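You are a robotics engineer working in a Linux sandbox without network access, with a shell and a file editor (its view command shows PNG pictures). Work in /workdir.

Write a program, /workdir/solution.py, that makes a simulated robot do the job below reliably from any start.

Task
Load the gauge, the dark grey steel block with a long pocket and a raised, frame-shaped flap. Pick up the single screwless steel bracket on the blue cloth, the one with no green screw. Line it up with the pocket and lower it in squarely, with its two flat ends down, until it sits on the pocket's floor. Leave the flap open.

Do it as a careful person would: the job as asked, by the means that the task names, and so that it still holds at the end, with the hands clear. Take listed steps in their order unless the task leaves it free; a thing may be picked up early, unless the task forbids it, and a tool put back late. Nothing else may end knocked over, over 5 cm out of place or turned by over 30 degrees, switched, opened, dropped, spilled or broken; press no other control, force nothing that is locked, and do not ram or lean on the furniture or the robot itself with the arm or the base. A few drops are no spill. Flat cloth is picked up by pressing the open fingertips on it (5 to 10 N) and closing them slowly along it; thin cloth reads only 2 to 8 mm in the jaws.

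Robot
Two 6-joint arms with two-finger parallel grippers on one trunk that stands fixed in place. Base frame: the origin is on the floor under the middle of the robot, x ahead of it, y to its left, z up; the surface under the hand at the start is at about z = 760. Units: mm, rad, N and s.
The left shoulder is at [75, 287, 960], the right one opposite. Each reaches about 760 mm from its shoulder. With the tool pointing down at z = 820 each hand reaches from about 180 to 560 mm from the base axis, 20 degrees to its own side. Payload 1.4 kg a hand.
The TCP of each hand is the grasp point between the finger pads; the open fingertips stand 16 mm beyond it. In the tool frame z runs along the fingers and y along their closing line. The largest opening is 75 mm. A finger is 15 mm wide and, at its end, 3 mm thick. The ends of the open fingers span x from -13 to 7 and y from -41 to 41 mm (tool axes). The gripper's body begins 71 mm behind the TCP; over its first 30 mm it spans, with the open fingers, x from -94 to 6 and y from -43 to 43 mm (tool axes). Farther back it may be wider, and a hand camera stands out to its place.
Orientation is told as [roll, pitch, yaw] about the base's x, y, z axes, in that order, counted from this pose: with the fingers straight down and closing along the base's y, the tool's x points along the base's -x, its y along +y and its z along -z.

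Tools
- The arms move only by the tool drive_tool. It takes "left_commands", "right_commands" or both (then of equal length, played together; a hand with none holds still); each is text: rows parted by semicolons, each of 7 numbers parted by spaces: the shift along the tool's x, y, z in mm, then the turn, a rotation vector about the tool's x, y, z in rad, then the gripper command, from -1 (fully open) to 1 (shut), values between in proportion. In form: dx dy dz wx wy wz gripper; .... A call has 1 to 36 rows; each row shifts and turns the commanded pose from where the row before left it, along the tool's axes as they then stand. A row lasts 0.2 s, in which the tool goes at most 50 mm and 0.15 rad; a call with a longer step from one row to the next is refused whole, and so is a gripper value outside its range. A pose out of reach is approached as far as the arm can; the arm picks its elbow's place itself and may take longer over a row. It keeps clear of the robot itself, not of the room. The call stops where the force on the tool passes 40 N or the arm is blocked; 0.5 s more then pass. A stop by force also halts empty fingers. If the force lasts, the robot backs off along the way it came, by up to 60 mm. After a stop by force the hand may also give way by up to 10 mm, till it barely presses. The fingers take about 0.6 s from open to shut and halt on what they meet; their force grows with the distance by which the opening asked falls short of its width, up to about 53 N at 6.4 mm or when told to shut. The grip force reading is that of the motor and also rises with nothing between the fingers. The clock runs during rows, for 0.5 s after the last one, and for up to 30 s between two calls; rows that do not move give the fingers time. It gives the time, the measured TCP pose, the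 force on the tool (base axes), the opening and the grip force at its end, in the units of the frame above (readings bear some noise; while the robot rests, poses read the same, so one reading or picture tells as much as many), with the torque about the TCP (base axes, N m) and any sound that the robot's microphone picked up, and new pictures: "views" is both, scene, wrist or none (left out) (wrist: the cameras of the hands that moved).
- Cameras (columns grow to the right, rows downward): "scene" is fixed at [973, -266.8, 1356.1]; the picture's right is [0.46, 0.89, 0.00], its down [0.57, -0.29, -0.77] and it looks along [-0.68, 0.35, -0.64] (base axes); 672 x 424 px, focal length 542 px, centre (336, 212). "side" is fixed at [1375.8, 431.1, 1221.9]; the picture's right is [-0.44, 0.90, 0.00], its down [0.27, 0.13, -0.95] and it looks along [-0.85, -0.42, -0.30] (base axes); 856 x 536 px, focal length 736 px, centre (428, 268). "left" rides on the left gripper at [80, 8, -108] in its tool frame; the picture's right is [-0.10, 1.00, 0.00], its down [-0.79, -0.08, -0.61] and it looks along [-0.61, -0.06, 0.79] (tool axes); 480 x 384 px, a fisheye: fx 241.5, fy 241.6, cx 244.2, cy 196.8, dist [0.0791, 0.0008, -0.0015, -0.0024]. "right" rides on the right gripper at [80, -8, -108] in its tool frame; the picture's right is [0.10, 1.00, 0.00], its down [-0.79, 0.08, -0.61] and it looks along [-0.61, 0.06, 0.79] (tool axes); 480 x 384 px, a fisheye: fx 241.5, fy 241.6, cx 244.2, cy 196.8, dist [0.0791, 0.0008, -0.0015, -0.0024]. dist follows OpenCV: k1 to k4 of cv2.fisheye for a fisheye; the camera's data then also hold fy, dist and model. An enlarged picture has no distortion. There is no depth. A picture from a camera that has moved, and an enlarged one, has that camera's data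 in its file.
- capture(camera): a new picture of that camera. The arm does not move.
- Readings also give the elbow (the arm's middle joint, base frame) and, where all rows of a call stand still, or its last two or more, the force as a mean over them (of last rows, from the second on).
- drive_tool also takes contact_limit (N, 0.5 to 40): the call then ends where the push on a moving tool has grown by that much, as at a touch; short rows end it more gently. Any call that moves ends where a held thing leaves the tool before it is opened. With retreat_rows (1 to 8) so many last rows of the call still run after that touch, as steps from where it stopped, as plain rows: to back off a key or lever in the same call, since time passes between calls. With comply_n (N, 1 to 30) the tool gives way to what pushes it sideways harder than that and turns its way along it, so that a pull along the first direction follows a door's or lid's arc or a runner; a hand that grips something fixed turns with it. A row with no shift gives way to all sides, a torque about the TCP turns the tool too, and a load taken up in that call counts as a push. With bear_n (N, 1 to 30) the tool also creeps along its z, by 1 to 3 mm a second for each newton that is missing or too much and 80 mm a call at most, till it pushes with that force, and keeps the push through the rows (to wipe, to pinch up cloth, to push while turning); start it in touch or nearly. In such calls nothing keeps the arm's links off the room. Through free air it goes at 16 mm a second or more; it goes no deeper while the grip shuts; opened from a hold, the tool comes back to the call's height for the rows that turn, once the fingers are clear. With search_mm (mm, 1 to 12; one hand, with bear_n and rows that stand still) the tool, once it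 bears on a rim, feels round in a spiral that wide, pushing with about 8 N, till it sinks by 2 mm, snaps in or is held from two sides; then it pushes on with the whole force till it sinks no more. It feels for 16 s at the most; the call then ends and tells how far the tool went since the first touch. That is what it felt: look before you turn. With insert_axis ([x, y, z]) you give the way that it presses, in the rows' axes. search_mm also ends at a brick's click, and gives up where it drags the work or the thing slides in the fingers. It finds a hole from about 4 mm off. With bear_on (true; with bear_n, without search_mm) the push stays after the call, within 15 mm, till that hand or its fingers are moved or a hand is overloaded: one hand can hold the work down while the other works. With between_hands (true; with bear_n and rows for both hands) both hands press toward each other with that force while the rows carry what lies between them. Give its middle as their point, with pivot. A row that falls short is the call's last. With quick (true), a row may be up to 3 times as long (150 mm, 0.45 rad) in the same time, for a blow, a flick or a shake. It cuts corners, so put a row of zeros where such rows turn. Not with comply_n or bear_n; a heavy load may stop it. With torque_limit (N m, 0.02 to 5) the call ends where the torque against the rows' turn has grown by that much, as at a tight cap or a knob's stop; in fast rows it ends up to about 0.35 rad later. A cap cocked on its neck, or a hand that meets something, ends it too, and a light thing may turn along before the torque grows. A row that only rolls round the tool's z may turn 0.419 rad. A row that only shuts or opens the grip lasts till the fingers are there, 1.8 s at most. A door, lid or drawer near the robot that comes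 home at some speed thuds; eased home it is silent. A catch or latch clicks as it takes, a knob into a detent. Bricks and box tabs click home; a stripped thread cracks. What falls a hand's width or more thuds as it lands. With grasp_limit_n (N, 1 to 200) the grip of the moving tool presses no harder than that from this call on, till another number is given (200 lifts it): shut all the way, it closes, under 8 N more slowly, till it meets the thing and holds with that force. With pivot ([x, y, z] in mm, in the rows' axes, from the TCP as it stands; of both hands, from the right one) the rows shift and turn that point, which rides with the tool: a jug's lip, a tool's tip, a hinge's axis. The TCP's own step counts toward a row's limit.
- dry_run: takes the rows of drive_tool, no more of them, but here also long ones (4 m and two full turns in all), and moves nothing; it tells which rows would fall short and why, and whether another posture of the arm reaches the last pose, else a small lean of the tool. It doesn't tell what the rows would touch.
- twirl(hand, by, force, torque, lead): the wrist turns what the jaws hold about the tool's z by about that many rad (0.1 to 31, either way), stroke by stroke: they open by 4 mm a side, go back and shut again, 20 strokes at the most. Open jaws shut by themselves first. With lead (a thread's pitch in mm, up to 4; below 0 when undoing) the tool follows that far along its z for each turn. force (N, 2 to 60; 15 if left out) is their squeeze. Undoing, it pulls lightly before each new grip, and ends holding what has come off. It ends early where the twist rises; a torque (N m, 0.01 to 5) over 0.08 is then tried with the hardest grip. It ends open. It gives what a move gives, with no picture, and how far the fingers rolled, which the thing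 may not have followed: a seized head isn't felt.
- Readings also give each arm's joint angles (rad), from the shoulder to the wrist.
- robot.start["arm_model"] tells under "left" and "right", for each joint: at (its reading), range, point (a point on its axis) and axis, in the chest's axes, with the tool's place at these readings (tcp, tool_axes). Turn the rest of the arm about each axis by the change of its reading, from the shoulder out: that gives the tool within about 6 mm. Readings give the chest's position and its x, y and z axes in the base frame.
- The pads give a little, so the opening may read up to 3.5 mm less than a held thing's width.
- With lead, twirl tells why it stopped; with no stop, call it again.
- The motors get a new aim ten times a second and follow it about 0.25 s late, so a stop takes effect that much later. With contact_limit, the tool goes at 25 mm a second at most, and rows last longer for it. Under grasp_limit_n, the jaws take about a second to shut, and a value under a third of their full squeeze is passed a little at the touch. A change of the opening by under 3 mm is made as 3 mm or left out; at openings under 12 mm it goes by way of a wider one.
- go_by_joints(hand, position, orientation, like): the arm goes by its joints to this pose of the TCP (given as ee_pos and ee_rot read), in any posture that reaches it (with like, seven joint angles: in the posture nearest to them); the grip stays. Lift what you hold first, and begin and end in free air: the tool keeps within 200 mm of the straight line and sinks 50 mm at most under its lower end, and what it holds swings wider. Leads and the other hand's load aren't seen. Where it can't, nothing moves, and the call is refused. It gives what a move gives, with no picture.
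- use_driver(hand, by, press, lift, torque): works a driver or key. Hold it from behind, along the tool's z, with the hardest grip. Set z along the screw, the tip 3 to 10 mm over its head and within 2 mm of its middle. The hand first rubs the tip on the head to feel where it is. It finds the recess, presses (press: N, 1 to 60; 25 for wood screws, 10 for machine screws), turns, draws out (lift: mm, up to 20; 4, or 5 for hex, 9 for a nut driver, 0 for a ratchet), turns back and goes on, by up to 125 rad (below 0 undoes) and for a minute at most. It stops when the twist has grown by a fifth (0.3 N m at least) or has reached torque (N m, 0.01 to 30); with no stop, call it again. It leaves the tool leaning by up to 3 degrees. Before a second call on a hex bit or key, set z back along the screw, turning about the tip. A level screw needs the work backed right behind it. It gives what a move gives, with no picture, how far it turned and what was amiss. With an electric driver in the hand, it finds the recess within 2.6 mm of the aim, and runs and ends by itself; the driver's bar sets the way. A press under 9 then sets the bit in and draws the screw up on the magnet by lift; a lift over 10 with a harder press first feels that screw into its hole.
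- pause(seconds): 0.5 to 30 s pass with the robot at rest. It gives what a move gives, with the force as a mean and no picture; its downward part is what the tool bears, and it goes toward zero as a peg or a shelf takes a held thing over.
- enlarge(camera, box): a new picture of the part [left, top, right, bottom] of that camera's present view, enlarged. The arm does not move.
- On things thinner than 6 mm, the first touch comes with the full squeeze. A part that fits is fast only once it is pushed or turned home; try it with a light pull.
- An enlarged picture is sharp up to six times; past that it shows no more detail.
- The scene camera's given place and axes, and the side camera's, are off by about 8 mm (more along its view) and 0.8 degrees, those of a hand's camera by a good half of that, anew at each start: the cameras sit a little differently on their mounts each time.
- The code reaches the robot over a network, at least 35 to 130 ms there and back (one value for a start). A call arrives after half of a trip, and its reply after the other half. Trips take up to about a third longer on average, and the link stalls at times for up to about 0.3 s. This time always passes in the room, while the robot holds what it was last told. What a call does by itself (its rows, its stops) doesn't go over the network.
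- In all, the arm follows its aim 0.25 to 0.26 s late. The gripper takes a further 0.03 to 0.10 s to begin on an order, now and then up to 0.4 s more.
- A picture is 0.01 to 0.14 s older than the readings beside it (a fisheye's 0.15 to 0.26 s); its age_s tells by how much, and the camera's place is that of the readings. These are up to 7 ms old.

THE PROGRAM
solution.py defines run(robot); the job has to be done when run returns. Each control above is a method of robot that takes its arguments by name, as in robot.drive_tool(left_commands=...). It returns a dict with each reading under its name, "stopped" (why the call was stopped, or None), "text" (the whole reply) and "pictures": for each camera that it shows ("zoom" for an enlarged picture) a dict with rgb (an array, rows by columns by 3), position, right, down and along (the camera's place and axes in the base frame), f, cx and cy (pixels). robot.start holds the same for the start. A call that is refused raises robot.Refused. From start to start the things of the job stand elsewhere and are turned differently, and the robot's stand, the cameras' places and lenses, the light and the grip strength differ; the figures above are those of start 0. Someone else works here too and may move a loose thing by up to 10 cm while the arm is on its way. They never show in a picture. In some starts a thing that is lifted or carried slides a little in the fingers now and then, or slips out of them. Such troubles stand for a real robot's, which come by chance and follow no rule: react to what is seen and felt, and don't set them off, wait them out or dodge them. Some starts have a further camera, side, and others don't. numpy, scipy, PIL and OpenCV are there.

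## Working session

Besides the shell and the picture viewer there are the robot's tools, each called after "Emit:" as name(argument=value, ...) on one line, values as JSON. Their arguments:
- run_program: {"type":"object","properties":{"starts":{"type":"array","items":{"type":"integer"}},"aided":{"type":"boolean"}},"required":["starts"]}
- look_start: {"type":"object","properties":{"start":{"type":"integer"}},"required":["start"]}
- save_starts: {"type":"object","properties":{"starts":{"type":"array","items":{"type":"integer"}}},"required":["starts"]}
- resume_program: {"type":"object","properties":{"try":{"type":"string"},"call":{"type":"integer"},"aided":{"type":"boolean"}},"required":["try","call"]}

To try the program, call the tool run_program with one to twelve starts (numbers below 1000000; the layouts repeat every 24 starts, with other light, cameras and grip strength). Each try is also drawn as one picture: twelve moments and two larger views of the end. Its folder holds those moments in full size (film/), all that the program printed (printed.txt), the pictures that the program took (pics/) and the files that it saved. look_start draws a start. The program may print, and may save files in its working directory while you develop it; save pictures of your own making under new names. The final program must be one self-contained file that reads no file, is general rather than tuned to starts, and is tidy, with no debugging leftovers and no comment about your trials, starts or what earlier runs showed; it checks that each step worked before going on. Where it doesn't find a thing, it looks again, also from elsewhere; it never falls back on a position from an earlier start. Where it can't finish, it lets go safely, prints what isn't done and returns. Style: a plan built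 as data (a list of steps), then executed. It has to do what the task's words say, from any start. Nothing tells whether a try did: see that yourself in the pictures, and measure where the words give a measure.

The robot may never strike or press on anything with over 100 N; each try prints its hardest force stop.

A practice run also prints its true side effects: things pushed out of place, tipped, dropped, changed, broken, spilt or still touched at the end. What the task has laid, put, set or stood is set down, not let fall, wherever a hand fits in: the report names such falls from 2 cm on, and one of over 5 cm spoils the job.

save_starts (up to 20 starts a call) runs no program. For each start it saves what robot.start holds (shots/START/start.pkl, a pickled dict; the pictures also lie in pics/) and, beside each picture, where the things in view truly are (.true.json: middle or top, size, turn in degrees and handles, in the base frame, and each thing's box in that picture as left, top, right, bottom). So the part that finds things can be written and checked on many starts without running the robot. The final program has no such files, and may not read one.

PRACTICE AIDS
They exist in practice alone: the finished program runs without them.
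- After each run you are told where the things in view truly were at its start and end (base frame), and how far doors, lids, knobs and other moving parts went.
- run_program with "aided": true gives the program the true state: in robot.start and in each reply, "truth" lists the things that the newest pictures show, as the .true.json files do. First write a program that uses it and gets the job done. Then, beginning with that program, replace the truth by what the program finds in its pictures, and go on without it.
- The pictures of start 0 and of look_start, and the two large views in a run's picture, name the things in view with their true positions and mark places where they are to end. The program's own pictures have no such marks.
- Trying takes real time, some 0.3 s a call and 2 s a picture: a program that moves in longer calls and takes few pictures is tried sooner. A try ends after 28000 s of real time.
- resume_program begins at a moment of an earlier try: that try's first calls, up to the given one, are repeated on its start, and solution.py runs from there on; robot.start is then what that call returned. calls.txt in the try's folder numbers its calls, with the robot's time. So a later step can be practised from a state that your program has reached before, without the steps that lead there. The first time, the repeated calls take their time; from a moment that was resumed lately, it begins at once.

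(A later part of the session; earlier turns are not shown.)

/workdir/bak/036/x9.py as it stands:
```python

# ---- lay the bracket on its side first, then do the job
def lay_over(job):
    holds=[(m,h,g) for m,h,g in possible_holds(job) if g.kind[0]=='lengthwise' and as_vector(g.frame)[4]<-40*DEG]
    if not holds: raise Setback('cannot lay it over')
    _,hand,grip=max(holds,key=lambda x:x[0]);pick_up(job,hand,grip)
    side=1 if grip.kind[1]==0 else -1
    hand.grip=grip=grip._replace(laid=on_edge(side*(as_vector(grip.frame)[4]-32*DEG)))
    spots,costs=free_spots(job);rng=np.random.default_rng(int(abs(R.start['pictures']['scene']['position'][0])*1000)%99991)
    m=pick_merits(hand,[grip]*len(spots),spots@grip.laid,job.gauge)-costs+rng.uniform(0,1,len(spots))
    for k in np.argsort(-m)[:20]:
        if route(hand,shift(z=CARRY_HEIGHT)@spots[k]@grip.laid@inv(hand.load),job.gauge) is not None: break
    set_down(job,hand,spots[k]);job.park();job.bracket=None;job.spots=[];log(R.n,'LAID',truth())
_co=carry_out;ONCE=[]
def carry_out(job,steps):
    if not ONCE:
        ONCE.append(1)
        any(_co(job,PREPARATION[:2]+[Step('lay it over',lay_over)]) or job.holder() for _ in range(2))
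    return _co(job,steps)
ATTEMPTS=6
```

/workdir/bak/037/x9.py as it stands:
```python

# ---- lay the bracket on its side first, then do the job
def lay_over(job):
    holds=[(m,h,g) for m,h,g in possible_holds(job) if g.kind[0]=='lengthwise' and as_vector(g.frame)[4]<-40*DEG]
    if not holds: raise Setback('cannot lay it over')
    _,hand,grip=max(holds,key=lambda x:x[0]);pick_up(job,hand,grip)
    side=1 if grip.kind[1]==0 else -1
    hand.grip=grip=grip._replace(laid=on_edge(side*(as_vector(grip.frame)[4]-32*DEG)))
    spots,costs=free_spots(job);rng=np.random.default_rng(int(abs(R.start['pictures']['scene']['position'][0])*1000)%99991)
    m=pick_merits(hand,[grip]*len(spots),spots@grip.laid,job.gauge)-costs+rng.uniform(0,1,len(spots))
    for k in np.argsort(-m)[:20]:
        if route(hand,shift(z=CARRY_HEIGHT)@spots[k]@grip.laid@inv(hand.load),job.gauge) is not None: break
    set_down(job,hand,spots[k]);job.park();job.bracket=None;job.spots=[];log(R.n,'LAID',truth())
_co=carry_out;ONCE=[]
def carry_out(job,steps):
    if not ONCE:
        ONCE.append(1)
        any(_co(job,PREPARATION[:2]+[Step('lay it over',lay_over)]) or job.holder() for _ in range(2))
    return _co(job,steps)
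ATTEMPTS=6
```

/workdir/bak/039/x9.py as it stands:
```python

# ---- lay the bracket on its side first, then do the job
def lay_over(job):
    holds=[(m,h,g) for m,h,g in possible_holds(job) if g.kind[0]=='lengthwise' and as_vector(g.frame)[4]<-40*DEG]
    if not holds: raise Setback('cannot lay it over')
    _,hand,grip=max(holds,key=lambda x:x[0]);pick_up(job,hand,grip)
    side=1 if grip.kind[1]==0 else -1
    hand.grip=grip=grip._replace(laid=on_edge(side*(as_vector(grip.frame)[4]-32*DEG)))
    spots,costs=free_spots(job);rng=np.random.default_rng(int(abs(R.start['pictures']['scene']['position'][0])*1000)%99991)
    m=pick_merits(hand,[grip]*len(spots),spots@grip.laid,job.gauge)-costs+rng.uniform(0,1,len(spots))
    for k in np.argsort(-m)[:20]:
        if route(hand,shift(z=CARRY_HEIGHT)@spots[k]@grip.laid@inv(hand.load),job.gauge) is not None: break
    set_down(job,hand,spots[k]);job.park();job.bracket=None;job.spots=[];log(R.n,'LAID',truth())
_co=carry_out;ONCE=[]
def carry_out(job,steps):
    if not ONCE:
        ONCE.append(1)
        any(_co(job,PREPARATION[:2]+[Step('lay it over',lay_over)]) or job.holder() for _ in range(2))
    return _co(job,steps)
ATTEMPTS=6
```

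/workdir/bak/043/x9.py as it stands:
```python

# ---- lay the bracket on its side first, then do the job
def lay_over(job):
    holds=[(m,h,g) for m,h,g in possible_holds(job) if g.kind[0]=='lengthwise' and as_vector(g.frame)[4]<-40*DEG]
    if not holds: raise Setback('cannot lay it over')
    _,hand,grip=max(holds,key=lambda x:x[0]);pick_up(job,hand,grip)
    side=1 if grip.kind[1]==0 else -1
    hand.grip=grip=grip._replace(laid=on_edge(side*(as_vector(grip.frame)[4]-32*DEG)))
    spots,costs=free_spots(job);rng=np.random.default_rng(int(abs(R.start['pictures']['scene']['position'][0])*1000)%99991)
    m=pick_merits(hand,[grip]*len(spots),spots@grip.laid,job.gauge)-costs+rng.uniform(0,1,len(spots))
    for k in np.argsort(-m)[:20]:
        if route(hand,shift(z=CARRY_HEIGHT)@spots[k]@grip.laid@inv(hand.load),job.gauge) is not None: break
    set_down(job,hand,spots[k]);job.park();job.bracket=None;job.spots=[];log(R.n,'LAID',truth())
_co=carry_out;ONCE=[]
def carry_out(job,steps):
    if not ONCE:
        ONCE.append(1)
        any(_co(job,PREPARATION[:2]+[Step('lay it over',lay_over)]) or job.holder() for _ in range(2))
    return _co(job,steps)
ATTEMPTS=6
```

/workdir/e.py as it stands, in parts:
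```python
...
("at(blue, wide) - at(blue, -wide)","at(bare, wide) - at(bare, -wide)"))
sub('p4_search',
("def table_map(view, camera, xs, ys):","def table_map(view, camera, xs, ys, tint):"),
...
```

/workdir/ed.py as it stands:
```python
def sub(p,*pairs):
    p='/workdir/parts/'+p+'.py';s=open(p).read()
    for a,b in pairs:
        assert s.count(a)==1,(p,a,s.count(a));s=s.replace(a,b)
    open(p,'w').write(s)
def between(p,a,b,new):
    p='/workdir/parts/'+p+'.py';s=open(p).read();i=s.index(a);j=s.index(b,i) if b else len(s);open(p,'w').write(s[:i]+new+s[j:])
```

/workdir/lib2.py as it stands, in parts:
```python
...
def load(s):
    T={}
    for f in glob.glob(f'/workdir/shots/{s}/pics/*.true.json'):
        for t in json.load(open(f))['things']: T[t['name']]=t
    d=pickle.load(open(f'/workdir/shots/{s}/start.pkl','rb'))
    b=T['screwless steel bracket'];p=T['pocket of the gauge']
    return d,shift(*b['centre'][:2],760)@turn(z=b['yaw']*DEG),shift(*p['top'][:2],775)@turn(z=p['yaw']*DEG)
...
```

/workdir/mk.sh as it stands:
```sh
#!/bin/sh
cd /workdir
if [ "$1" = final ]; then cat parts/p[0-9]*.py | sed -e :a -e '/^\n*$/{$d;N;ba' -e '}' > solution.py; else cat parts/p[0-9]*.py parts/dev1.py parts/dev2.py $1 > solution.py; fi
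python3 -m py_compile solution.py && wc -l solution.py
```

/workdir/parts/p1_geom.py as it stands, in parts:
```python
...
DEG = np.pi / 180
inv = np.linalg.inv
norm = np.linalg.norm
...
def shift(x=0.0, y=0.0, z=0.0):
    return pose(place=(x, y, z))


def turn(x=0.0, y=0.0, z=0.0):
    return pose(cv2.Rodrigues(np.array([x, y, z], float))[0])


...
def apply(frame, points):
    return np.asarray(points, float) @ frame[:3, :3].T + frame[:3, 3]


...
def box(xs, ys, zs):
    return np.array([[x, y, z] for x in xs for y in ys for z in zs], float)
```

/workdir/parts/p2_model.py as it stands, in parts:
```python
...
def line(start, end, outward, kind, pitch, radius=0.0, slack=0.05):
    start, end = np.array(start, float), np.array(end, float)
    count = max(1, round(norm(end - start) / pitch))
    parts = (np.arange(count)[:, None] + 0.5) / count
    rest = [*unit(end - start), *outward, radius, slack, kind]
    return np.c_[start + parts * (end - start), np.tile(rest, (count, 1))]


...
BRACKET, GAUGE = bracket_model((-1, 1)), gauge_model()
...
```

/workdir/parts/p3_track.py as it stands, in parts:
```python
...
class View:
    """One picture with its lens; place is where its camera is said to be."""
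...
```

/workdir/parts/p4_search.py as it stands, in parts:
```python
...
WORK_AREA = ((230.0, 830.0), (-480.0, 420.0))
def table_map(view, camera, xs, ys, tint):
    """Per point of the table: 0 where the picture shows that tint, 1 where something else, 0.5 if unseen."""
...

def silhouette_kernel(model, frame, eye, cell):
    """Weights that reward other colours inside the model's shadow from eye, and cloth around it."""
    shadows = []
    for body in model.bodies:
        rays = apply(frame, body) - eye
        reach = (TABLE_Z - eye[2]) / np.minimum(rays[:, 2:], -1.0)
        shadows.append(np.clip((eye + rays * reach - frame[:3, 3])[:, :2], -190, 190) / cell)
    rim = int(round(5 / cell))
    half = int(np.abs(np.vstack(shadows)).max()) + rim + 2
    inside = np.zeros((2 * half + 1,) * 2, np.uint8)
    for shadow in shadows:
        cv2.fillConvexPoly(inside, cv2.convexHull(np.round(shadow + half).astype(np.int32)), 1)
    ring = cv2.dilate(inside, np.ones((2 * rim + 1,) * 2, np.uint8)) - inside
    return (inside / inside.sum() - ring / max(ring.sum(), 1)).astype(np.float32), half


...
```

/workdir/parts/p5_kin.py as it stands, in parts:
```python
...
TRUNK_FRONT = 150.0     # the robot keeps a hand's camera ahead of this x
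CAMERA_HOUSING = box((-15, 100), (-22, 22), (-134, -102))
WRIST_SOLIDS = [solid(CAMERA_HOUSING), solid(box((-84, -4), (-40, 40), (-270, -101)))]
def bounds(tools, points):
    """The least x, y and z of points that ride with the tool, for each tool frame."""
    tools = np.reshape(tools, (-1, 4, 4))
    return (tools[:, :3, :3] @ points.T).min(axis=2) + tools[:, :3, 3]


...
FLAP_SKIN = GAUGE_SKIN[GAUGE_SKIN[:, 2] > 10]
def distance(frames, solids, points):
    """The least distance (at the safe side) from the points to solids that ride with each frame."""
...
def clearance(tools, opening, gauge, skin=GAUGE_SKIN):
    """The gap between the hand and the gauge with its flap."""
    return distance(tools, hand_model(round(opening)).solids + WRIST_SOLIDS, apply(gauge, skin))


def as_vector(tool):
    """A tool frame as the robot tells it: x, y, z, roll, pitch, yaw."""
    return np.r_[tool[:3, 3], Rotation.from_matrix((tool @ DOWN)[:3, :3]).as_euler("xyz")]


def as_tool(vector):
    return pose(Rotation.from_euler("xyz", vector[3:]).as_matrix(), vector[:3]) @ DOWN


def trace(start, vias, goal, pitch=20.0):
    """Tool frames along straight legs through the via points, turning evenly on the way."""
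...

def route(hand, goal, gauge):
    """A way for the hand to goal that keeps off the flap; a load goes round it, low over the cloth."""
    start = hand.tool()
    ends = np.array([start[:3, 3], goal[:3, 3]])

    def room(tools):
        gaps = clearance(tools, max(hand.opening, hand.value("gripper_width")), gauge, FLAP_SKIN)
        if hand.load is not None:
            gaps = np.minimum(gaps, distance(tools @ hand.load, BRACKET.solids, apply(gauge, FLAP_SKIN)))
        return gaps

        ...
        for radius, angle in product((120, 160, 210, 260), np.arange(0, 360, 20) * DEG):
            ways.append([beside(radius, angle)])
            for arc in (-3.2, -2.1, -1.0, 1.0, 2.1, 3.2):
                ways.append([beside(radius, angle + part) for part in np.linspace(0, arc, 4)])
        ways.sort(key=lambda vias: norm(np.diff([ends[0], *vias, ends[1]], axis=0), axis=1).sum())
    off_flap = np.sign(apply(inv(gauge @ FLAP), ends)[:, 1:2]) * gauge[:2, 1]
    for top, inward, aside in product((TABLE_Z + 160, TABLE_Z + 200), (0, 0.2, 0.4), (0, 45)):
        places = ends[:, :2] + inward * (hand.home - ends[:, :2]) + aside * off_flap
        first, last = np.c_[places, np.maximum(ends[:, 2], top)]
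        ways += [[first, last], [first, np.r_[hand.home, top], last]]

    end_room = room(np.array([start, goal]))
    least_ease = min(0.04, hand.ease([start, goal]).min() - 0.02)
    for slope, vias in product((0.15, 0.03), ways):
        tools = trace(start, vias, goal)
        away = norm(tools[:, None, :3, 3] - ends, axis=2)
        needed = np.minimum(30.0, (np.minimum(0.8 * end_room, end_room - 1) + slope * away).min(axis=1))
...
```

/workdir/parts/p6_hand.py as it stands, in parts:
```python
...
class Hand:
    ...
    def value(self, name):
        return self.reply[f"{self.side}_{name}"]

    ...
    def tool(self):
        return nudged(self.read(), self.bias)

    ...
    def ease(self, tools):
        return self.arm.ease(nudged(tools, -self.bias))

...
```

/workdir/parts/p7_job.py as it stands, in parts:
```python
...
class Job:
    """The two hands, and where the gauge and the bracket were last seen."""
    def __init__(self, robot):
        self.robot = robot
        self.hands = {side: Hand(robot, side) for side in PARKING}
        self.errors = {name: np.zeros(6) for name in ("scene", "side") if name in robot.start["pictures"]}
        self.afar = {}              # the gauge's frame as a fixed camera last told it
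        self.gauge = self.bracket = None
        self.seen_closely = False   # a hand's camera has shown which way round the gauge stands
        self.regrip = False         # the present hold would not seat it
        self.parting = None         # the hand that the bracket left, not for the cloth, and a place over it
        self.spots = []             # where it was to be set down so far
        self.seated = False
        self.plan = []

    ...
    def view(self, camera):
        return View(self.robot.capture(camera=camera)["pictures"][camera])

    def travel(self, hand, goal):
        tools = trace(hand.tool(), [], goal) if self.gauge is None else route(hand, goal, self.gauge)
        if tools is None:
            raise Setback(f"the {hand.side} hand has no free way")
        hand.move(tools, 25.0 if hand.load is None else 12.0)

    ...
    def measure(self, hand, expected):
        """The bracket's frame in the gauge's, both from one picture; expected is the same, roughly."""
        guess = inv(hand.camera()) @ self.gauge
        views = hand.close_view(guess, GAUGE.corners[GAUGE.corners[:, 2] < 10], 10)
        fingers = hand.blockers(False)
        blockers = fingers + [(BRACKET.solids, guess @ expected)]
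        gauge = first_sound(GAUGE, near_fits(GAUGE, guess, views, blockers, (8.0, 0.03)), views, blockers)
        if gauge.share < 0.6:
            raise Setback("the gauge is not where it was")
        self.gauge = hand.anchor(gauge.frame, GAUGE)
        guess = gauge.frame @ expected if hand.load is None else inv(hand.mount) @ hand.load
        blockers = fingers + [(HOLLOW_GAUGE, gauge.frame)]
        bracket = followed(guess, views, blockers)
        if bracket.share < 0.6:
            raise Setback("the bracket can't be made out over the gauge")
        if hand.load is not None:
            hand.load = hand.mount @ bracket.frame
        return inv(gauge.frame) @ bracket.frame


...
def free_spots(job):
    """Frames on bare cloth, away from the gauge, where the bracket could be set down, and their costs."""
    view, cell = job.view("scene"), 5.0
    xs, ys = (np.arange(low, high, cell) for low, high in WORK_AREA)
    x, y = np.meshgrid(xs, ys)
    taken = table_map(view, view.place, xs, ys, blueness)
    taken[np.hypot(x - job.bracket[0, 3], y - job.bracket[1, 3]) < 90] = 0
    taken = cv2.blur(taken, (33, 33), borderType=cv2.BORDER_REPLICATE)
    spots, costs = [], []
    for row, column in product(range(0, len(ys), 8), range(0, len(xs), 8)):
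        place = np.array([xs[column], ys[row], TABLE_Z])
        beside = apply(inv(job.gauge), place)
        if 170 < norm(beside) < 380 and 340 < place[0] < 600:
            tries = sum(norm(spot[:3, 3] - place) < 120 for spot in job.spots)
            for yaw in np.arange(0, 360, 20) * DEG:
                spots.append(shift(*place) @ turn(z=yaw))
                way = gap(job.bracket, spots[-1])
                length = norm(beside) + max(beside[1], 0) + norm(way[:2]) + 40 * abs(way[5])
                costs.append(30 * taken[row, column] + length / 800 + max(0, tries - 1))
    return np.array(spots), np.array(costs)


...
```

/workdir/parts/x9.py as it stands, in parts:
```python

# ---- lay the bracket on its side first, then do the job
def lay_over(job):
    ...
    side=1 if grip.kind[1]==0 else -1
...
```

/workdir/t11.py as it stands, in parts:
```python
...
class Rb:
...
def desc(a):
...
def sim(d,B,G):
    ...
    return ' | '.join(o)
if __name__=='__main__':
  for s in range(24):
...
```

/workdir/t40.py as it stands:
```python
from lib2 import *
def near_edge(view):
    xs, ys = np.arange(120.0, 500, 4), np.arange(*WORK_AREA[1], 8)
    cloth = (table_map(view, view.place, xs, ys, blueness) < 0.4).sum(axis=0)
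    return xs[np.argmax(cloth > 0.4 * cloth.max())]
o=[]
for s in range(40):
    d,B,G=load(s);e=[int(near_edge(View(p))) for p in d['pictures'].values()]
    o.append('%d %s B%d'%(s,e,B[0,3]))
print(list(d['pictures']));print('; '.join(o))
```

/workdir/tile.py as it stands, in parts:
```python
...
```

```bash
cd /workdir && cat > t42.py <<'EOF'
import t11
from t11 import *
def trace2(start, vias, goal, pitch=20.0):
    start, goal = as_vector(start), as_vector(goal)
    knots = np.array([np.r_[start[:3],0,0,0], *vias, np.r_[goal[:3],0,0,0]])
    across = np.r_[0, np.cumsum(norm(np.diff(knots[:, :2], axis=0), axis=1) + 0.01)]
    knots[:,3:] += start[3:] + np.outer(across / across[-1], goal[3:] - start[3:])
    vectors = []
    for first, last in zip(knots, knots[1:]):
        count = 1 + int(max(norm((last - first)[:3]), 200 * norm((last - first)[3:])) / pitch)
        vectors += list(np.linspace(first, last, count + 1)[1:])
    return np.array([as_tool(vector) for vector in vectors])
def route2(hand, goal, gauge, edge, up, lean):
    start = hand.tool()
    ends = np.array([start[:3, 3], goal[:3, 3]])
    def room(tools):
        gaps = clearance(tools, max(hand.opening, hand.value("gripper_width")), gauge, FLAP_SKIN)
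        return np.minimum(gaps, distance(tools @ hand.load, BRACKET.solids, apply(gauge, FLAP_SKIN)))
    def beside(radius, angle):
        return np.r_[apply(gauge, [radius * np.cos(angle), 30 + radius * np.sin(angle), 0])[:2], ends[:, 2].max()+up,0,-lean*DEG,0]
    ways = []
    for radius, angle in product((120, 140, 160, 185, 210, 260), np.arange(0, 360, 20) * DEG):
        ways.append([beside(radius, angle)])
        for arc in (-3.2, -2.1, -1.0, 1.0, 2.1, 3.2):
            ways.append([beside(radius, angle + part) for part in np.linspace(0, arc, 4)])
    ways=[w for w in ways if min(v[0] for v in w)>edge+50]
    ways.sort(key=lambda vias: norm(np.diff([ends[0], *np.array(vias)[:,:3], ends[1]], axis=0), axis=1).sum())
    end_room = room(np.array([start, goal]))
    least_ease = min(0.04, hand.ease([start, goal]).min() - 0.02)
    for slope, vias in product((0.15,), ways):
        tools = trace2(start, vias, goal)
        away = norm(tools[:, None, :3, 3] - ends, axis=2)
        needed = np.minimum(30.0, (np.minimum(0.8 * end_room, end_room - 1) + slope * away).min(axis=1))
        if all(np.all(room(tools[::k]) > needed[::k]) and np.all(hand.ease(tools[::k]) > least_ease) for k in (5, 1)):
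            return tools
def rt(h,goal,G):
    o=''
    if h.load is not None and norm((inv(G)@goal@h.load)[:2,3]-[0,-75])<1:
        for up,lean in ((0,0),(15,0),(15,-12),(15,12),(30,12),(30,24)):
            r=route2(h,goal,G,E,up,lean);L=None if r is None else (r@h.load)[:,:3,3]
            o+='\n   up%d lean%d '%(up,lean)+('none' if r is None else 'n%d x%.0f..%.0f cam%.0f low%.0f'%(len(r),L[:,0].min(),L[:,0].max(),bounds(r,CAMERA_HOUSING)[:,2].min()-760,bounds(r@h.load,BRACKET.corners)[:,2].min()-760))
    h.tool=lambda:goal
    return o
t11.rt=rt
s,E=map(int,sys.argv[1:])
d,B,G=load(s);print(s,desc(G),sim(d,B,G).split('room')[-1])
EOF
export OMP_NUM_THREADS=1 OPENBLAS_NUM_THREADS=1; nproc; for a in "3 305" "8 298" "5 245" "6 290" "16 250"; do python3 t42.py $a & done; wait; python3 -c "
from lib2 import *
print(FLAP_SKIN.min(0),FLAP_SKIN.max(0))"
```

```text
1
8 424,-80,56  4
   up0 lean0 none
   up15 lean0 none
   up15 lean-12 none
   up15 lean12 none
   up30 lean12 none
   up30 lean24 none
16 398,-188,-1  4
   up0 lean0 none
   up15 lean0 none
   up15 lean-12 n31 x396..550 cam105 low38
   up15 lean12 n43 x397..682 cam91 low38
   up30 lean12 n43 x397..682 cam105 low38
   up30 lean24 none
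5 410,9,-30  2
   up0 lean0 none
   up15 lean0 none
   up15 lean-12 none
   up15 lean12 none
   up30 lean12 none
   up30 lean24 none
3 480,-208,32  4
   up0 lean0 none
   up15 lean0 none
   up15 lean-12 none
   up15 lean12 none
   up30 lean12 none
   up30 lean24 none
6 454,-38,19  4
   up0 lean0 none
   up15 lean0 none
   up15 lean-12 none
   up15 lean12 none
   up30 lean12 none
   up30 lean24 none
[-53.     21.86   10.522] [53.    42.99  81.721]
```

```bash
cd /workdir && cat > t43.py <<'EOF'
import t11
from t11 import *
R=[]
def rt(h,goal,G):
    if h.load is not None and norm((inv(G)@goal@h.load)[:2,3]-[0,-75])<1:
        a,b=as_vector(h.tool()),as_vector(goal);row=[]
        xs=np.arange(250,750,12);ys=np.arange(-250,250,12)+G[1,3]
        for up,lean in ((0,0),(15,-12),(15,0),(30,0),(30,12),(30,24),(50,12)):
            T=np.array([as_tool(np.r_[x,y,a[2]+up,(a[3:]+b[3:])/2-[0,lean*DEG,0]]) for y in ys for x in xs])
            room=np.minimum(clearance(T,12,G,FLAP_SKIN),distance(T@h.load,BRACKET.solids,apply(G,FLAP_SKIN))).reshape(len(ys),-1)
            e=h.ease(T).reshape(len(ys),-1)
            im=np.full((*e.shape,3),255,np.uint8);im[e<0.04]=(150,150,150);im[room<30]=(0,200,255);im[room<18]=(0,0,255)
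            im=cv2.resize(im,None,fx=4,fy=4,interpolation=cv2.INTER_NEAREST)
            P=lambda p:(int((p[0]-xs[0])/3+2),int((p[1]-ys[0])/3+2))
            cv2.circle(im,P(a),3,(255,0,0),-1);cv2.circle(im,P(b),3,(0,160,0),-1);cv2.line(im,P((E,-999)),P((E,999)),(0,0,0));im[0]=0;im[:,0]=0
            row.append(im)
        R.append(np.hstack(row))
    h.tool=lambda:goal
    return ''
t11.rt=rt
for s,E in ((3,305),(8,298),(5,245),(6,290),(16,250)): sim(*load(s))
cv2.imwrite('v/m.png',np.vstack(R))
EOF
python3 t43.py
```

```text
(no output)
```

View /workdir/v/m.png

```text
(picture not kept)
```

```bash
cd /workdir && python3 - <<'EOF'
from ed import *
sub('p4_search', ('''def silhouette_kernel(''', '''def near_edge(view):
    """The x at which the table with its cloth begins."""
    xs, ys = np.arange(120.0, 500.0, 4.0), np.arange(*WORK_AREA[1], 8.0)
    cloth = (table_map(view, view.place, xs, ys, blueness) < 0.4).sum(axis=0)
    return xs[np.argmax(cloth > 0.4 * cloth.max())]


def silhouette_kernel('''))
sub('p5_kin', ('''def route(hand, goal, gauge):
    """A way for the hand to goal that keeps off the flap; a load goes round it, low over the cloth."""
''', '''def route(hand, goal, gauge, edge):
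    """A way for the hand to goal that keeps off the flap.

    A load stays over the table, which begins at x = edge, and low over it where it can go round the flap.
    """
'''), ('''        if hand.load is not None:
            gaps = np.minimum(gaps, distance(tools @ hand.load, BRACKET.solids, apply(gauge, FLAP_SKIN)))
        return gaps
''', '''        if hand.load is None:
            return gaps[:, None]
        loads = tools @ hand.load
        gaps = np.minimum(gaps, distance(loads, BRACKET.solids, apply(gauge, FLAP_SKIN)))
        return np.c_[gaps, loads[:, 0, 3] - edge - 20]
'''), ('''        first, last = np.c_[places''', '''        if hand.load is not None:
            places[:, 0] = np.maximum(places[:, 0], edge + EDGE_MARGIN)
        first, last = np.c_[places'''),
('''        away = norm(tools[:, None, :3, 3] - ends, axis=2)
''', '''        away = norm(tools[:, None, :3, 3] - ends, axis=2, keepdims=True)
'''),
('''CAMERA_HOUSING = box(''', '''EDGE_MARGIN = 75.0      # the bracket is lifted high or set down only this far from the table's edge
CAMERA_HOUSING = box('''))
sub('p7_job', ('''        self.afar = {}    ''', '''        views = [View(robot.start["pictures"][name]) for name in self.errors]
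        self.edge = np.median([near_edge(view) for view in views + [hand.whole for hand in self.hands.values()]])
        self.afar = {}    '''),
('''        tools = trace(hand.tool(), [], goal) if self.gauge is None else route(hand, goal, self.gauge)
''', '''        tools = trace(hand.tool(), [], goal) if self.gauge is None else route(hand, goal, self.gauge, self.edge)
'''),
('''and 340 < place[0] < 600:''', '''and max(340, job.edge + EDGE_MARGIN) < place[0] < 600:'''))
EOF
cat > t44.py <<'EOF'
import t11
from t11 import *
def rt(h,goal,G):
    t=time.time();r=route(h,goal,G,E);h.tool=lambda:goal
    if r is None: return ' NOROUTE'
    if h.load is None: return ''
    L=(r@h.load)[:,:3,3]
    return ' [n%d in%.0f z%.0f %.0fs]'%(len(r),L[:,0].min()-E,L[:,2].max()-760,time.time()-t)
t11.rt=rt
if __name__=='__main__':
  for s in [*range(24),27,30,31,32,34]:
    d,B,G=load(s);E=Job(Rb(d)).edge
    print(s,int(E),re.sub(r'look \S+ \| | room \S+| e\d\.\d+','',sim(d,B,G)))
EOF
python3 t44.py; grep -n "route(" parts/dev*.py parts/x9.py
```

```text
0 254 l w12 -20,0,-48,0 | l 430,40,20 [n10 in176 z37 0s] | r w12 -18,-7,-28,3 | r -1,-1 0.45 [n7 in188 z37 0s]
1 252 r w67 0,0,-48,-90 | r 1,1 0.67 [n13 in185 z37 0s]
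2 312 l w67 0,0,-48,90 | l 390,-40,-60 [n11 in78 z37 0s] | r w12 -16,0,-16,0 | r -1,-1 0.16 [n12 in92 z37 0s]
3 306 l w67 0,0,-48,90 | l 430,-40,-140 [n5 in124 z37 0s] | r w12 -12,6,-16,178 | r 1,-1 0.27 [n23 in124 z132 1s]
4 254 l w12 -19,-7,-32,4 | l 1,1 0.12 [n10 in215 z37 0s]
5 244 l w12 -12,0,-12,180 | l 1,-1 0.20 [n34 in128 z132 1s]
6 286 l w67 0,0,0,-90 | l 390,120,160 [n4 in104 z37 0s] | r w12 -11,6,-20,178 | r 1,1 0.43 [n28 in95 z132 1s]
7 204 l w12 -17,6,-20,-2 | l 1,-1 0.25 [n17 in58 z37 0s]
8 290 r w12 -17,6,-20,-2 | r 1,-1 0.42 [n24 in42 z132 1s]
9 254 l w12 -8,0,-48,180 | l 390,0,140 [n16 in136 z37 0s] | r w12 -16,0,-12,0 | r -1,-1 0.06 [n36 in141 z37 0s]
10 280 r w12 -14,-6,0,0 | r -1,-1 0.34 [n24 in124 z37 0s]
11 238 l w12 -8,0,-48,180 | l 430,0,120 [n13 in192 z37 0s] | r w12 -16,-6,-12,1 | r 1,1 0.70 [n10 in193 z37 0s]
12 250 r w67 0,0,-36,90 | r 1,1 0.61 [n24 in155 z37 0s]
13 248 r w12 -16,-6,-16,2 | r -1,-1 0.58 [n10 in125 z37 0s]
14 294 l w12 31,9,-48,-175 | l 550,40,120 [n8 in256 z37 0s] | r w67 0,0,-44,-90 | r -1,-1 0.35 [n8 in262 z37 0s]
15 248 l w67 0,0,-36,-90 | l 1,1 0.21 [n11 in84 z37 0s]
16 248 r w12 -18,7,-28,-3 | r 1,1 0.59 [n30 in137 z133 1s]
17 202 r w12 -10,7,-28,177 | r 1,-1 0.88 [n14 in204 z37 0s]
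18 248 l w12 -18,7,-28,-3 | l 1,1 0.40 [n28 in91 z37 0s]
19 242 l w12 -17,6,-20,-2 | l 1,1 0.55 [n18 in75 z37 0s]
20 242 l w12 -20,0,-44,0 | l 510,40,-40 [n6 in268 z37 0s] | r w67 0,0,-36,90 | r 1,1 0.72 [n13 in212 z37 0s]
21 230 r w67 0,0,-36,90 | r 1,1 0.77 [n18 in187 z37 0s]
22 258 r w67 0,0,-36,-90 | r 1,1 0.55 [n25 in55 z37 0s]
23 298 r w12 -16,0,-12,0 | r -1,-1 0.23 [n15 in172 z37 0s]
27 292 l w67 0,0,-48,90 | l 430,-40,-140 [n5 in138 z37 0s] | r w12 -12,6,-16,178 | r 1,-1 0.28 [n23 in138 z132 1s]
30 286 l w67 0,0,0,-90 | l 390,120,160 [n4 in104 z37 0s] | r w12 -11,6,-20,178 | r 1,1 0.43 [n28 in95 z132 1s]
31 200 l w12 -17,6,-20,-2 | l 1,-1 0.25 [n17 in62 z37 0s]
32 304 r w12 -17,6,-20,-2 | r 1,-1 0.42 [n24 in30 z132 1s]
34 292 r w12 -14,-6,0,0 | r -1,-1 0.34 [n24 in112 z37 0s]
parts/x9.py:12:        if route(hand,shift(z=CARRY_HEIGHT)@spots[k]@grip.laid@inv(hand.load),job.gauge) is not None: break
```

```bash
cd /workdir && sed -i 's/inv(hand.load),job.gauge) is not None/inv(hand.load),job.gauge,job.edge) is not None/' parts/x9.py && cat > t45.py <<'EOF'
import t11
from t11 import *
C=Counter()
def rt(h,goal,G):
    o=''
    if h.load is not None:
        r=route(h,goal,G,E);C['all']+=1
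        if r is None:
            k='none both' if route(h,goal,G,-500) is None else 'LOST';C[k]+=1;o=' NOROUTE '+k
        else: C['high']+=int((r@h.load)[:,2,3].max()>850)
    h.tool=lambda:goal
    return o
t11.rt=rt
rng=np.random.default_rng(1);t0=time.time()
for n in range(400):
    if time.time()-t0>520: break
    s=n%24;d,B,G=load(s);E=Job(Rb(d)).edge
    while True:
        B2=shift(*rng.uniform(-75,75,2))@B@turn(z=rng.uniform(-.6,.6));G2=G if n%48<24 else shift(*rng.uniform(-50,50,2))@G@turn(z=rng.uniform(-.5,.5))
        if B2[0,3]>E+22 and G2[0,3]>E+70 and distance(G2,GAUGE.solids,apply(B2,BRACKET.corners))>25: break
    o=sim(d,B2,G2);C['plans']+=1
    if 'NOROUTE' in o or 'FAIL' in o: print(s,int(E),desc(B2),desc(G2),re.sub(r'look \S+ \| | room \S+| e\d\.\d+','',o))
print(C)
EOF
python3 t45.py
```

```text
14 294 768,69,147 679,-84,-97 FAIL the bracket is out of reach
6 286 375,49,150 454,-38,19 r w12 -14,0,0,0 | r 390,-200,40 NOROUTE LOST | r w12 -16,6,-12,-1 | r 1,1 0.40
14 294 683,163,146 711,-120,-91 FAIL the pocket is out of reach
9 254 670,176,169 514,-172,100 FAIL the pocket is out of reach
11 238 725,82,-154 544,-226,-107 FAIL the bracket is out of reach
14 294 767,163,157 713,-98,-115 FAIL the bracket is out of reach
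14 294 696,49,89 668,-115,-104 FAIL the bracket is out of reach
Counter({'all': 419, 'plans': 313, 'high': 74, 'LOST': 1})
```

```bash
cd /workdir && python3 - <<'EOF'
from ed import *
sub('p5_kin', ('''    A load stays over the table, which begins at x = edge, and low over it where it can go round the flap.
''', '''    Where it can, a load stays over the table, which begins at x = edge, and goes low round the flap.
'''), ('''            return tools
    return None
''', '''            return tools
    return route(hand, goal, gauge, 0.0) if edge > 0 and hand.load is not None else None
'''))
EOF
python3 t44.py | grep -cE "NOROUTE|FAIL"; python3 - <<'EOF'
import t44,t11
from t11 import *
d,B,G=load(6);t44.E=286;print(sim(d,shift(375,49,760)@turn(z=150*DEG),G))
EOF
awk 'length>120' parts/p[0-9]*.py; ./mk.sh final; md5sum solution.py; mkdir -p bak/044 && cp parts/*.py solution.py bak/044/
```

```text
0
look 0.23 | r w12 -14,0,0,0 e0.30 | r 390,-200,40 [n31 in-106 z37 2s] | r w12 -16,6,-12,-1 e0.88 | r 1,1 e0.31 0.40 room 4 [n7 in117 z37 0s]
1761 solution.py
04bc6d2e49f3895620164c4c4d241a21  solution.py
```

Emit:
run_program(starts=[216,217,218,219,220,221,222,223,224,225,226,227])

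```text
start 216: the program ran to its end; ended at 218 s after 121 calls; force stops 0; side effects: none; picture: runs/044_start216/film.png
truly, at the start (base frame, mm): screwless steel bracket middle [609.0, 75.0, 770.0], turned 24.0 degrees; pocket of the gauge top [574.0, -87.0, 769.0], turned -126.0 degrees; flap of the gauge middle [601.0, -107.0, 821.0], turned to 100.0 degrees (shut 0.0, open 100.0); steel pocket gauge middle [571.0, -85.0, 772.0], turned -126.0 degrees; brown liner paper middle [420.0, 450.0, 760.0], its own corners [[557.0, 289.0, 760.0], [533.0, 628.0, 760.0], [283.0, 611.0, 760.0], [307.0, 272.0, 760.0]], 100% lying open
truly, at the end (base frame, mm): screwless steel bracket middle [574.0, -87.0, 780.0], turned 53.0 degrees; pocket of the gauge top [574.0, -87.0, 769.0], turned -127.0 degrees; brown liner paper middle [420.0, 450.0, 760.0], its own corners [[557.0, 289.0, 760.0], [533.0, 628.0, 760.0], [283.0, 611.0, 760.0], [307.0, 272.0, 760.0]], 100% lying open; cream rag middle [540.0, -493.0, 777.0], its own corners [[533.0, -516.0, 761.0], [449.0, -507.0, 779.0], [533.0, -364.0, 761.0], [624.0, -503.0, 761.0]], 35% lying open
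truly, parts that move: flap of the gauge turns from 0 (shut) to 100 (open) degrees: 100 at the start, 100 to 100 on the way, 100 at the end

start 217: the program ran to its end; ended at 114 s after 73 calls; force stops 0; side effects: none; picture: runs/044_start217/film.png
truly, at the start (base frame, mm): screwless steel bracket middle [426.0, 110.0, 770.0], turned 98.0 degrees; pocket of the gauge top [638.0, -71.0, 769.0], turned -69.0 degrees; brown liner paper middle [420.0, 450.0, 760.0], its own corners [[556.0, 289.0, 760.0], [533.0, 629.0, 760.0], [283.0, 611.0, 760.0], [307.0, 272.0, 760.0]], 100% lying open; steel pocket gauge middle [634.0, -72.0, 772.0], turned -69.0 degrees; flap of the gauge middle [670.0, -59.0, 821.0], turned to 100.0 degrees (shut 0.0, open 100.0)
truly, at the end (base frame, mm): screwless steel bracket middle [638.0, -71.0, 780.0], turned 111.0 degrees; pocket of the gauge top [638.0, -71.0, 769.0], turned -69.0 degrees; brown liner paper middle [420.0, 450.0, 760.0], its own corners [[556.0, 289.0, 760.0], [533.0, 629.0, 760.0], [283.0, 611.0, 760.0], [307.0, 272.0, 760.0]], 100% lying open; cream rag middle [540.0, -493.0, 777.0], its own corners [[533.0, -516.0, 761.0], [449.0, -506.0, 779.0], [533.0, -363.0, 761.0], [624.0, -503.0, 761.0]], 35% lying open
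truly, parts that move: flap of the gauge turns from 0 (shut) to 100 (open) degrees: 100 at the start, 100 to 100 on the way, 100 at the end

start 218: the program ran to its end; ended at 162 s after 109 calls; force stops 0; side effects: none; picture: runs/044_start218/film.png
truly, at the start (base frame, mm): screwless steel bracket middle [583.0, 50.0, 770.0], turned -78.0 degrees; pocket of the gauge top [507.0, -241.0, 769.0], turned 138.0 degrees; brown liner paper middle [470.0, 400.0, 760.0], its own corners [[607.0, 239.0, 760.0], [583.0, 578.0, 760.0], [333.0, 561.0, 760.0], [357.0, 222.0, 760.0]], 100% lying open; flap of the gauge middle [484.0, -266.0, 821.0], turned to 100.0 degrees (shut 0.0, open 100.0); steel pocket gauge middle [510.0, -238.0, 772.0], turned 138.0 degrees
truly, at the end (base frame, mm): screwless steel bracket middle [507.0, -241.0, 780.0], turned -42.0 degrees; pocket of the gauge top [507.0, -241.0, 769.0], turned 138.0 degrees; flap of the gauge middle [485.0, -266.0, 821.0], turned to 100.0 degrees (shut 0.0, open 100.0); brown liner paper middle [470.0, 400.0, 760.0], its own corners [[607.0, 239.0, 760.0], [583.0, 578.0, 760.0], [333.0, 561.0, 760.0], [357.0, 222.0, 760.0]], 100% lying open; steel pocket gauge middle [510.0, -238.0, 772.0], turned 138.0 degrees; cream rag middle [590.0, -543.0, 777.0], its own corners [[583.0, -566.0, 761.0], [499.0, -557.0, 779.0], [583.0, -414.0, 761.0], [674.0, -553.0, 761.0]], 35% lying open
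truly, parts that move: flap of the gauge turns from 0 (shut) to 100 (open) degrees: 100 at the start, 100 to 100 on the way, 100 at the end

start 219: the program ran to its end; ended at 193 s after 130 calls; force stops 0; side effects: none; picture: runs/044_start219/film.png
truly, at the start (base frame, mm): screwless steel bracket middle [502.0, -68.0, 770.0], turned -115.0 degrees; pocket of the gauge top [480.0, -208.0, 769.0], turned 32.0 degrees; flap of the gauge middle [462.0, -179.0, 821.0], turned to 100.0 degrees (shut 0.0, open 100.0); steel pocket gauge middle [482.0, -211.0, 772.0], turned 32.0 degrees; brown liner paper middle [470.0, 350.0, 760.0], its own corners [[607.0, 189.0, 760.0], [583.0, 528.0, 760.0], [333.0, 511.0, 760.0], [357.0, 172.0, 760.0]], 100% lying open
truly, at the end (base frame, mm): screwless steel bracket middle [480.0, -208.0, 780.0], turned -148.0 degrees; pocket of the gauge top [480.0, -208.0, 769.0], turned 32.0 degrees; brown liner paper middle [470.0, 350.0, 760.0], its own corners [[607.0, 189.0, 760.0], [583.0, 528.0, 760.0], [333.0, 511.0, 760.0], [357.0, 172.0, 760.0]], 100% lying open; flap of the gauge middle [462.0, -179.0, 821.0], turned to 100.0 degrees (shut 0.0, open 100.0); steel pocket gauge middle [482.0, -211.0, 772.0], turned 32.0 degrees; cream rag middle [590.0, -593.0, 777.0], its own corners [[583.0, -616.0, 761.0], [499.0, -607.0, 779.0], [583.0, -464.0, 761.0], [674.0, -603.0, 761.0]], 35% lying open
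truly, parts that move: flap of the gauge turns from 0 (shut) to 100 (open) degrees: 100 at the start, 100 to 100 on the way, 100 at the end
Could not see that it sits: the bracket does not sit on the pocket's floor.

start 220: the program ran to its end; ended at 144 s after 86 calls; force stops 0; side effects: none; picture: runs/044_start220/film.png
truly, at the start (base frame, mm): screwless steel bracket middle [456.0, 114.0, 770.0], turned -72.0 degrees; pocket of the gauge top [544.0, -90.0, 769.0], turned 152.0 degrees; flap of the gauge middle [528.0, -120.0, 821.0], turned to 100.0 degrees (shut 0.0, open 100.0); brown liner paper middle [420.0, 400.0, 760.0], its own corners [[557.0, 239.0, 760.0], [533.0, 578.0, 760.0], [283.0, 561.0, 760.0], [307.0, 222.0, 760.0]], 100% lying open; steel pocket gauge middle [546.0, -86.0, 772.0], turned 152.0 degrees
truly, at the end (base frame, mm): screwless steel bracket middle [544.0, -90.0, 780.0], turned -28.0 degrees; pocket of the gauge top [544.0, -90.0, 769.0], turned 152.0 degrees; brown liner paper middle [420.0, 400.0, 760.0], its own corners [[557.0, 239.0, 760.0], [533.0, 578.0, 760.0], [283.0, 561.0, 760.0], [307.0, 222.0, 760.0]], 100% lying open; cream rag middle [540.0, -543.0, 777.0], its own corners [[533.0, -566.0, 761.0], [449.0, -557.0, 779.0], [533.0, -414.0, 761.0], [624.0, -553.0, 761.0]], 35% lying open; flap of the gauge middle [528.0, -120.0, 821.0], turned to 100.0 degrees (shut 0.0, open 100.0)
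truly, parts that move: flap of the gauge turns from 0 (shut) to 100 (open) degrees: 100 at the start, 100 to 100 on the way, 100 at the end

start 221: the program ran to its end; ended at 121 s after 77 calls; force stops 0; side effects: none; picture: runs/044_start221/film.png
truly, at the start (base frame, mm): screwless steel bracket middle [445.0, 124.0, 770.0], turned -162.0 degrees; pocket of the gauge top [410.0, 9.0, 769.0], turned -30.0 degrees; flap of the gauge middle [427.0, 39.0, 821.0], turned to 100.0 degrees (shut 0.0, open 100.0); steel pocket gauge middle [408.0, 6.0, 772.0], turned -30.0 degrees; brown liner paper middle [420.0, 450.0, 760.0], its own corners [[556.0, 289.0, 760.0], [533.0, 629.0, 760.0], [283.0, 611.0, 760.0], [307.0, 272.0, 760.0]], 100% lying open
truly, at the end (base frame, mm): screwless steel bracket middle [410.0, 9.0, 780.0], turned 150.0 degrees; pocket of the gauge top [410.0, 9.0, 769.0], turned -30.0 degrees; brown liner paper middle [420.0, 450.0, 760.0], its own corners [[556.0, 289.0, 760.0], [533.0, 629.0, 760.0], [283.0, 611.0, 760.0], [307.0, 272.0, 760.0]], 100% lying open; cream rag middle [540.0, -493.0, 777.0], its own corners [[533.0, -516.0, 761.0], [449.0, -506.0, 779.0], [533.0, -363.0, 761.0], [624.0, -503.0, 761.0]], 35% lying open; flap of the gauge middle [427.0, 38.0, 821.0], turned to 100.0 degrees (shut 0.0, open 100.0)
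truly, parts that move: flap of the gauge turns from 0 (shut) to 100 (open) degrees: 100 at the start, 100 to 100 on the way, 100 at the end

start 222: the program ran to its end; ended at 188 s after 111 calls; force stops 0; side effects: none; picture: runs/044_start222/film.png
truly, at the start (base frame, mm): screwless steel bracket middle [430.0, 66.0, 770.0], turned 161.0 degrees; pocket of the gauge top [454.0, -38.0, 769.0], turned 19.0 degrees; flap of the gauge middle [443.0, -6.0, 821.0], turned to 100.0 degrees (shut 0.0, open 100.0); steel pocket gauge middle [455.0, -42.0, 772.0], turned 19.0 degrees; brown liner paper middle [470.0, 400.0, 760.0], its own corners [[606.0, 239.0, 760.0], [583.0, 579.0, 760.0], [333.0, 561.0, 760.0], [357.0, 222.0, 760.0]], 100% lying open
truly, at the end (base frame, mm): screwless steel bracket middle [454.0, -38.0, 780.0], turned -161.0 degrees; pocket of the gauge top [454.0, -38.0, 769.0], turned 19.0 degrees; brown liner paper middle [470.0, 400.0, 760.0], its own corners [[606.0, 239.0, 760.0], [583.0, 579.0, 760.0], [333.0, 561.0, 760.0], [357.0, 222.0, 760.0]], 100% lying open; cream rag middle [590.0, -543.0, 777.0], its own corners [[583.0, -566.0, 761.0], [499.0, -556.0, 779.0], [583.0, -413.0, 761.0], [674.0, -553.0, 761.0]], 35% lying open; flap of the gauge middle [443.0, -6.0, 821.0], turned to 100.0 degrees (shut 0.0, open 100.0); steel pocket gauge middle [455.0, -42.0, 772.0], turned 19.0 degrees
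truly, parts that move: flap of the gauge turns from 0 (shut) to 100 (open) degrees: 100 at the start, 100 to 100 on the way, 100 at the end

start 223: the program ran to its end; ended at 100 s after 67 calls; force stops 0; side effects: none; picture: runs/044_start223/film.png
truly, at the start (base frame, mm): screwless steel bracket middle [356.0, 116.0, 770.0], turned -112.0 degrees; pocket of the gauge top [348.0, -134.0, 769.0], turned -64.0 degrees; flap of the gauge middle [379.0, -119.0, 821.0], turned to 100.0 degrees (shut 0.0, open 100.0); steel pocket gauge middle [344.0, -136.0, 772.0], turned -64.0 degrees; brown liner paper middle [370.0, 400.0, 760.0], its own corners [[507.0, 239.0, 760.0], [483.0, 578.0, 760.0], [233.0, 561.0, 760.0], [257.0, 222.0, 760.0]], 100% lying open
truly, at the end (base frame, mm): screwless steel bracket middle [348.0, -134.0, 780.0], turned -65.0 degrees; pocket of the gauge top [348.0, -134.0, 769.0], turned -65.0 degrees; brown liner paper middle [370.0, 400.0, 760.0], its own corners [[507.0, 239.0, 760.0], [483.0, 578.0, 760.0], [233.0, 561.0, 760.0], [257.0, 222.0, 760.0]], 100% lying open; flap of the gauge middle [379.0, -119.0, 821.0], turned to 100.0 degrees (shut 0.0, open 100.0); steel pocket gauge middle [344.0, -136.0, 772.0], turned -65.0 degrees; cream rag middle [490.0, -543.0, 777.0], its own corners [[483.0, -566.0, 761.0], [399.0, -557.0, 779.0], [483.0, -414.0, 761.0], [574.0, -553.0, 761.0]], 35% lying open
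truly, parts that move: flap of the gauge turns from 0 (shut) to 100 (open) degrees: 100 at the start, 100 to 100 on the way, 100 at the end

start 224: the program ran to its end; ended at 133 s after 78 calls; force stops 0; side effects: none; picture: runs/044_start224/film.png
truly, at the start (base frame, mm): screwless steel bracket middle [325.0, 100.0, 770.0], turned 90.0 degrees; pocket of the gauge top [424.0, -80.0, 769.0], turned 56.0 degrees; flap of the gauge middle [396.0, -61.0, 821.0], turned to 100.0 degrees (shut 0.0, open 100.0); steel pocket gauge middle [427.0, -82.0, 772.0], turned 56.0 degrees; brown liner paper middle [470.0, 400.0, 760.0], its own corners [[607.0, 239.0, 760.0], [583.0, 578.0, 760.0], [333.0, 561.0, 760.0], [357.0, 222.0, 760.0]], 100% lying open
truly, at the end (base frame, mm): screwless steel bracket middle [424.0, -80.0, 780.0], turned 56.0 degrees; pocket of the gauge top [424.0, -80.0, 769.0], turned 56.0 degrees; brown liner paper middle [470.0, 400.0, 760.0], its own corners [[607.0, 239.0, 760.0], [583.0, 578.0, 760.0], [333.0, 561.0, 760.0], [357.0, 222.0, 760.0]], 100% lying open; flap of the gauge middle [396.0, -61.0, 821.0], turned to 100.0 degrees (shut 0.0, open 100.0); steel pocket gauge middle [427.0, -82.0, 772.0], turned 56.0 degrees; cream rag middle [590.0, -543.0, 777.0], its own corners [[583.0, -566.0, 761.0], [499.0, -557.0, 779.0], [583.0, -414.0, 761.0], [674.0, -553.0, 761.0]], 35% lying open
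truly, parts that move: flap of the gauge turns from 0 (shut) to 100 (open) degrees: 100 at the start, 100 to 100 on the way, 100 at the end

start 225: the program ran to its end; ended at 176 s after 112 calls; force stops 0; side effects: none; picture: runs/044_start225/film.png
truly, at the start (base frame, mm): screwless steel bracket middle [661.0, 149.0, 770.0], turned -179.0 degrees; pocket of the gauge top [478.0, -163.0, 769.0], turned 120.0 degrees; flap of the gauge middle [449.0, -180.0, 821.0], turned to 100.0 degrees (shut 0.0, open 100.0); steel pocket gauge middle [482.0, -161.0, 772.0], turned 120.0 degrees; brown liner paper middle [420.0, 450.0, 760.0], its own corners [[556.0, 289.0, 760.0], [533.0, 629.0, 760.0], [283.0, 611.0, 760.0], [307.0, 272.0, 760.0]], 100% lying open
truly, at the end (base frame, mm): screwless steel bracket middle [478.0, -163.0, 780.0], turned -60.0 degrees; pocket of the gauge top [478.0, -163.0, 769.0], turned 120.0 degrees; brown liner paper middle [420.0, 450.0, 760.0], its own corners [[556.0, 289.0, 760.0], [533.0, 629.0, 760.0], [283.0, 611.0, 760.0], [307.0, 272.0, 760.0]], 100% lying open; flap of the gauge middle [449.0, -180.0, 821.0], turned to 100.0 degrees (shut 0.0, open 100.0); cream rag middle [540.0, -493.0, 777.0], its own corners [[533.0, -516.0, 761.0], [449.0, -506.0, 779.0], [533.0, -363.0, 761.0], [624.0, -503.0, 761.0]], 35% lying open; steel pocket gauge middle [482.0, -161.0, 772.0], turned 120.0 degrees
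truly, parts that move: flap of the gauge turns from 0 (shut) to 100 (open) degrees: 100 at the start, 100 to 100 on the way, 100 at the end

start 226: the program ran to its end; ended at 120 s after 77 calls; force stops 0; side effects: none; picture: runs/044_start226/film.png
truly, at the start (base frame, mm): screwless steel bracket middle [423.0, 17.0, 770.0], turned 150.0 degrees; pocket of the gauge top [427.0, -144.0, 769.0], turned -162.0 degrees; flap of the gauge middle [437.0, -176.0, 821.0], turned to 100.0 degrees (shut 0.0, open 100.0); steel pocket gauge middle [426.0, -140.0, 772.0], turned -162.0 degrees; brown liner paper middle [470.0, 350.0, 760.0], its own corners [[607.0, 189.0, 760.0], [583.0, 528.0, 760.0], [333.0, 511.0, 760.0], [357.0, 172.0, 760.0]], 100% lying open
truly, at the end (base frame, mm): screwless steel bracket middle [427.0, -144.0, 780.0], turned 18.0 degrees; pocket of the gauge top [427.0, -144.0, 769.0], turned -162.0 degrees; brown liner paper middle [470.0, 350.0, 760.0], its own corners [[607.0, 189.0, 760.0], [583.0, 528.0, 760.0], [333.0, 511.0, 760.0], [357.0, 172.0, 760.0]], 100% lying open; flap of the gauge middle [437.0, -176.0, 821.0], turned to 100.0 degrees (shut 0.0, open 100.0); steel pocket gauge middle [426.0, -140.0, 772.0], turned -162.0 degrees; cream rag middle [590.0, -593.0, 777.0], its own corners [[583.0, -616.0, 761.0], [499.0, -607.0, 779.0], [583.0, -464.0, 761.0], [674.0, -603.0, 761.0]], 35% lying open
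truly, parts that move: flap of the gauge turns from 0 (shut) to 100 (open) degrees: 100 at the start, 100 to 100 on the way, 100 at the end

start 227: the program ran to its end; ended at 187 s after 122 calls; force stops 0; side effects: none; picture: runs/044_start227/film.png
truly, at the start (base frame, mm): screwless steel bracket middle [652.0, 79.0, 770.0], turned 177.0 degrees; pocket of the gauge top [516.0, -188.0, 769.0], turned -91.0 degrees; flap of the gauge middle [550.0, -188.0, 821.0], turned to 100.0 degrees (shut 0.0, open 100.0); steel pocket gauge middle [512.0, -188.0, 772.0], turned -91.0 degrees; brown liner paper middle [420.0, 400.0, 760.0], its own corners [[556.0, 239.0, 760.0], [533.0, 579.0, 760.0], [283.0, 561.0, 760.0], [307.0, 222.0, 760.0]], 100% lying open
truly, at the end (base frame, mm): screwless steel bracket middle [516.0, -188.0, 780.0], turned 89.0 degrees; pocket of the gauge top [516.0, -188.0, 769.0], turned -91.0 degrees; brown liner paper middle [420.0, 400.0, 760.0], its own corners [[556.0, 239.0, 760.0], [533.0, 579.0, 760.0], [283.0, 561.0, 760.0], [307.0, 222.0, 760.0]], 100% lying open; cream rag middle [540.0, -543.0, 777.0], its own corners [[533.0, -566.0, 761.0], [449.0, -556.0, 779.0], [533.0, -413.0, 761.0], [624.0, -553.0, 761.0]], 35% lying open; flap of the gauge middle [550.0, -188.0, 821.0], turned to 100.0 degrees (shut 0.0, open 100.0); steel pocket gauge middle [512.0, -188.0, 772.0], turned -91.0 degrees
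truly, parts that move: flap of the gauge turns from 0 (shut) to 100 (open) degrees: 100 at the start, 100 to 100 on the way, 100 at the end
Could not pick up the bracket: the bracket is not where it was.
```

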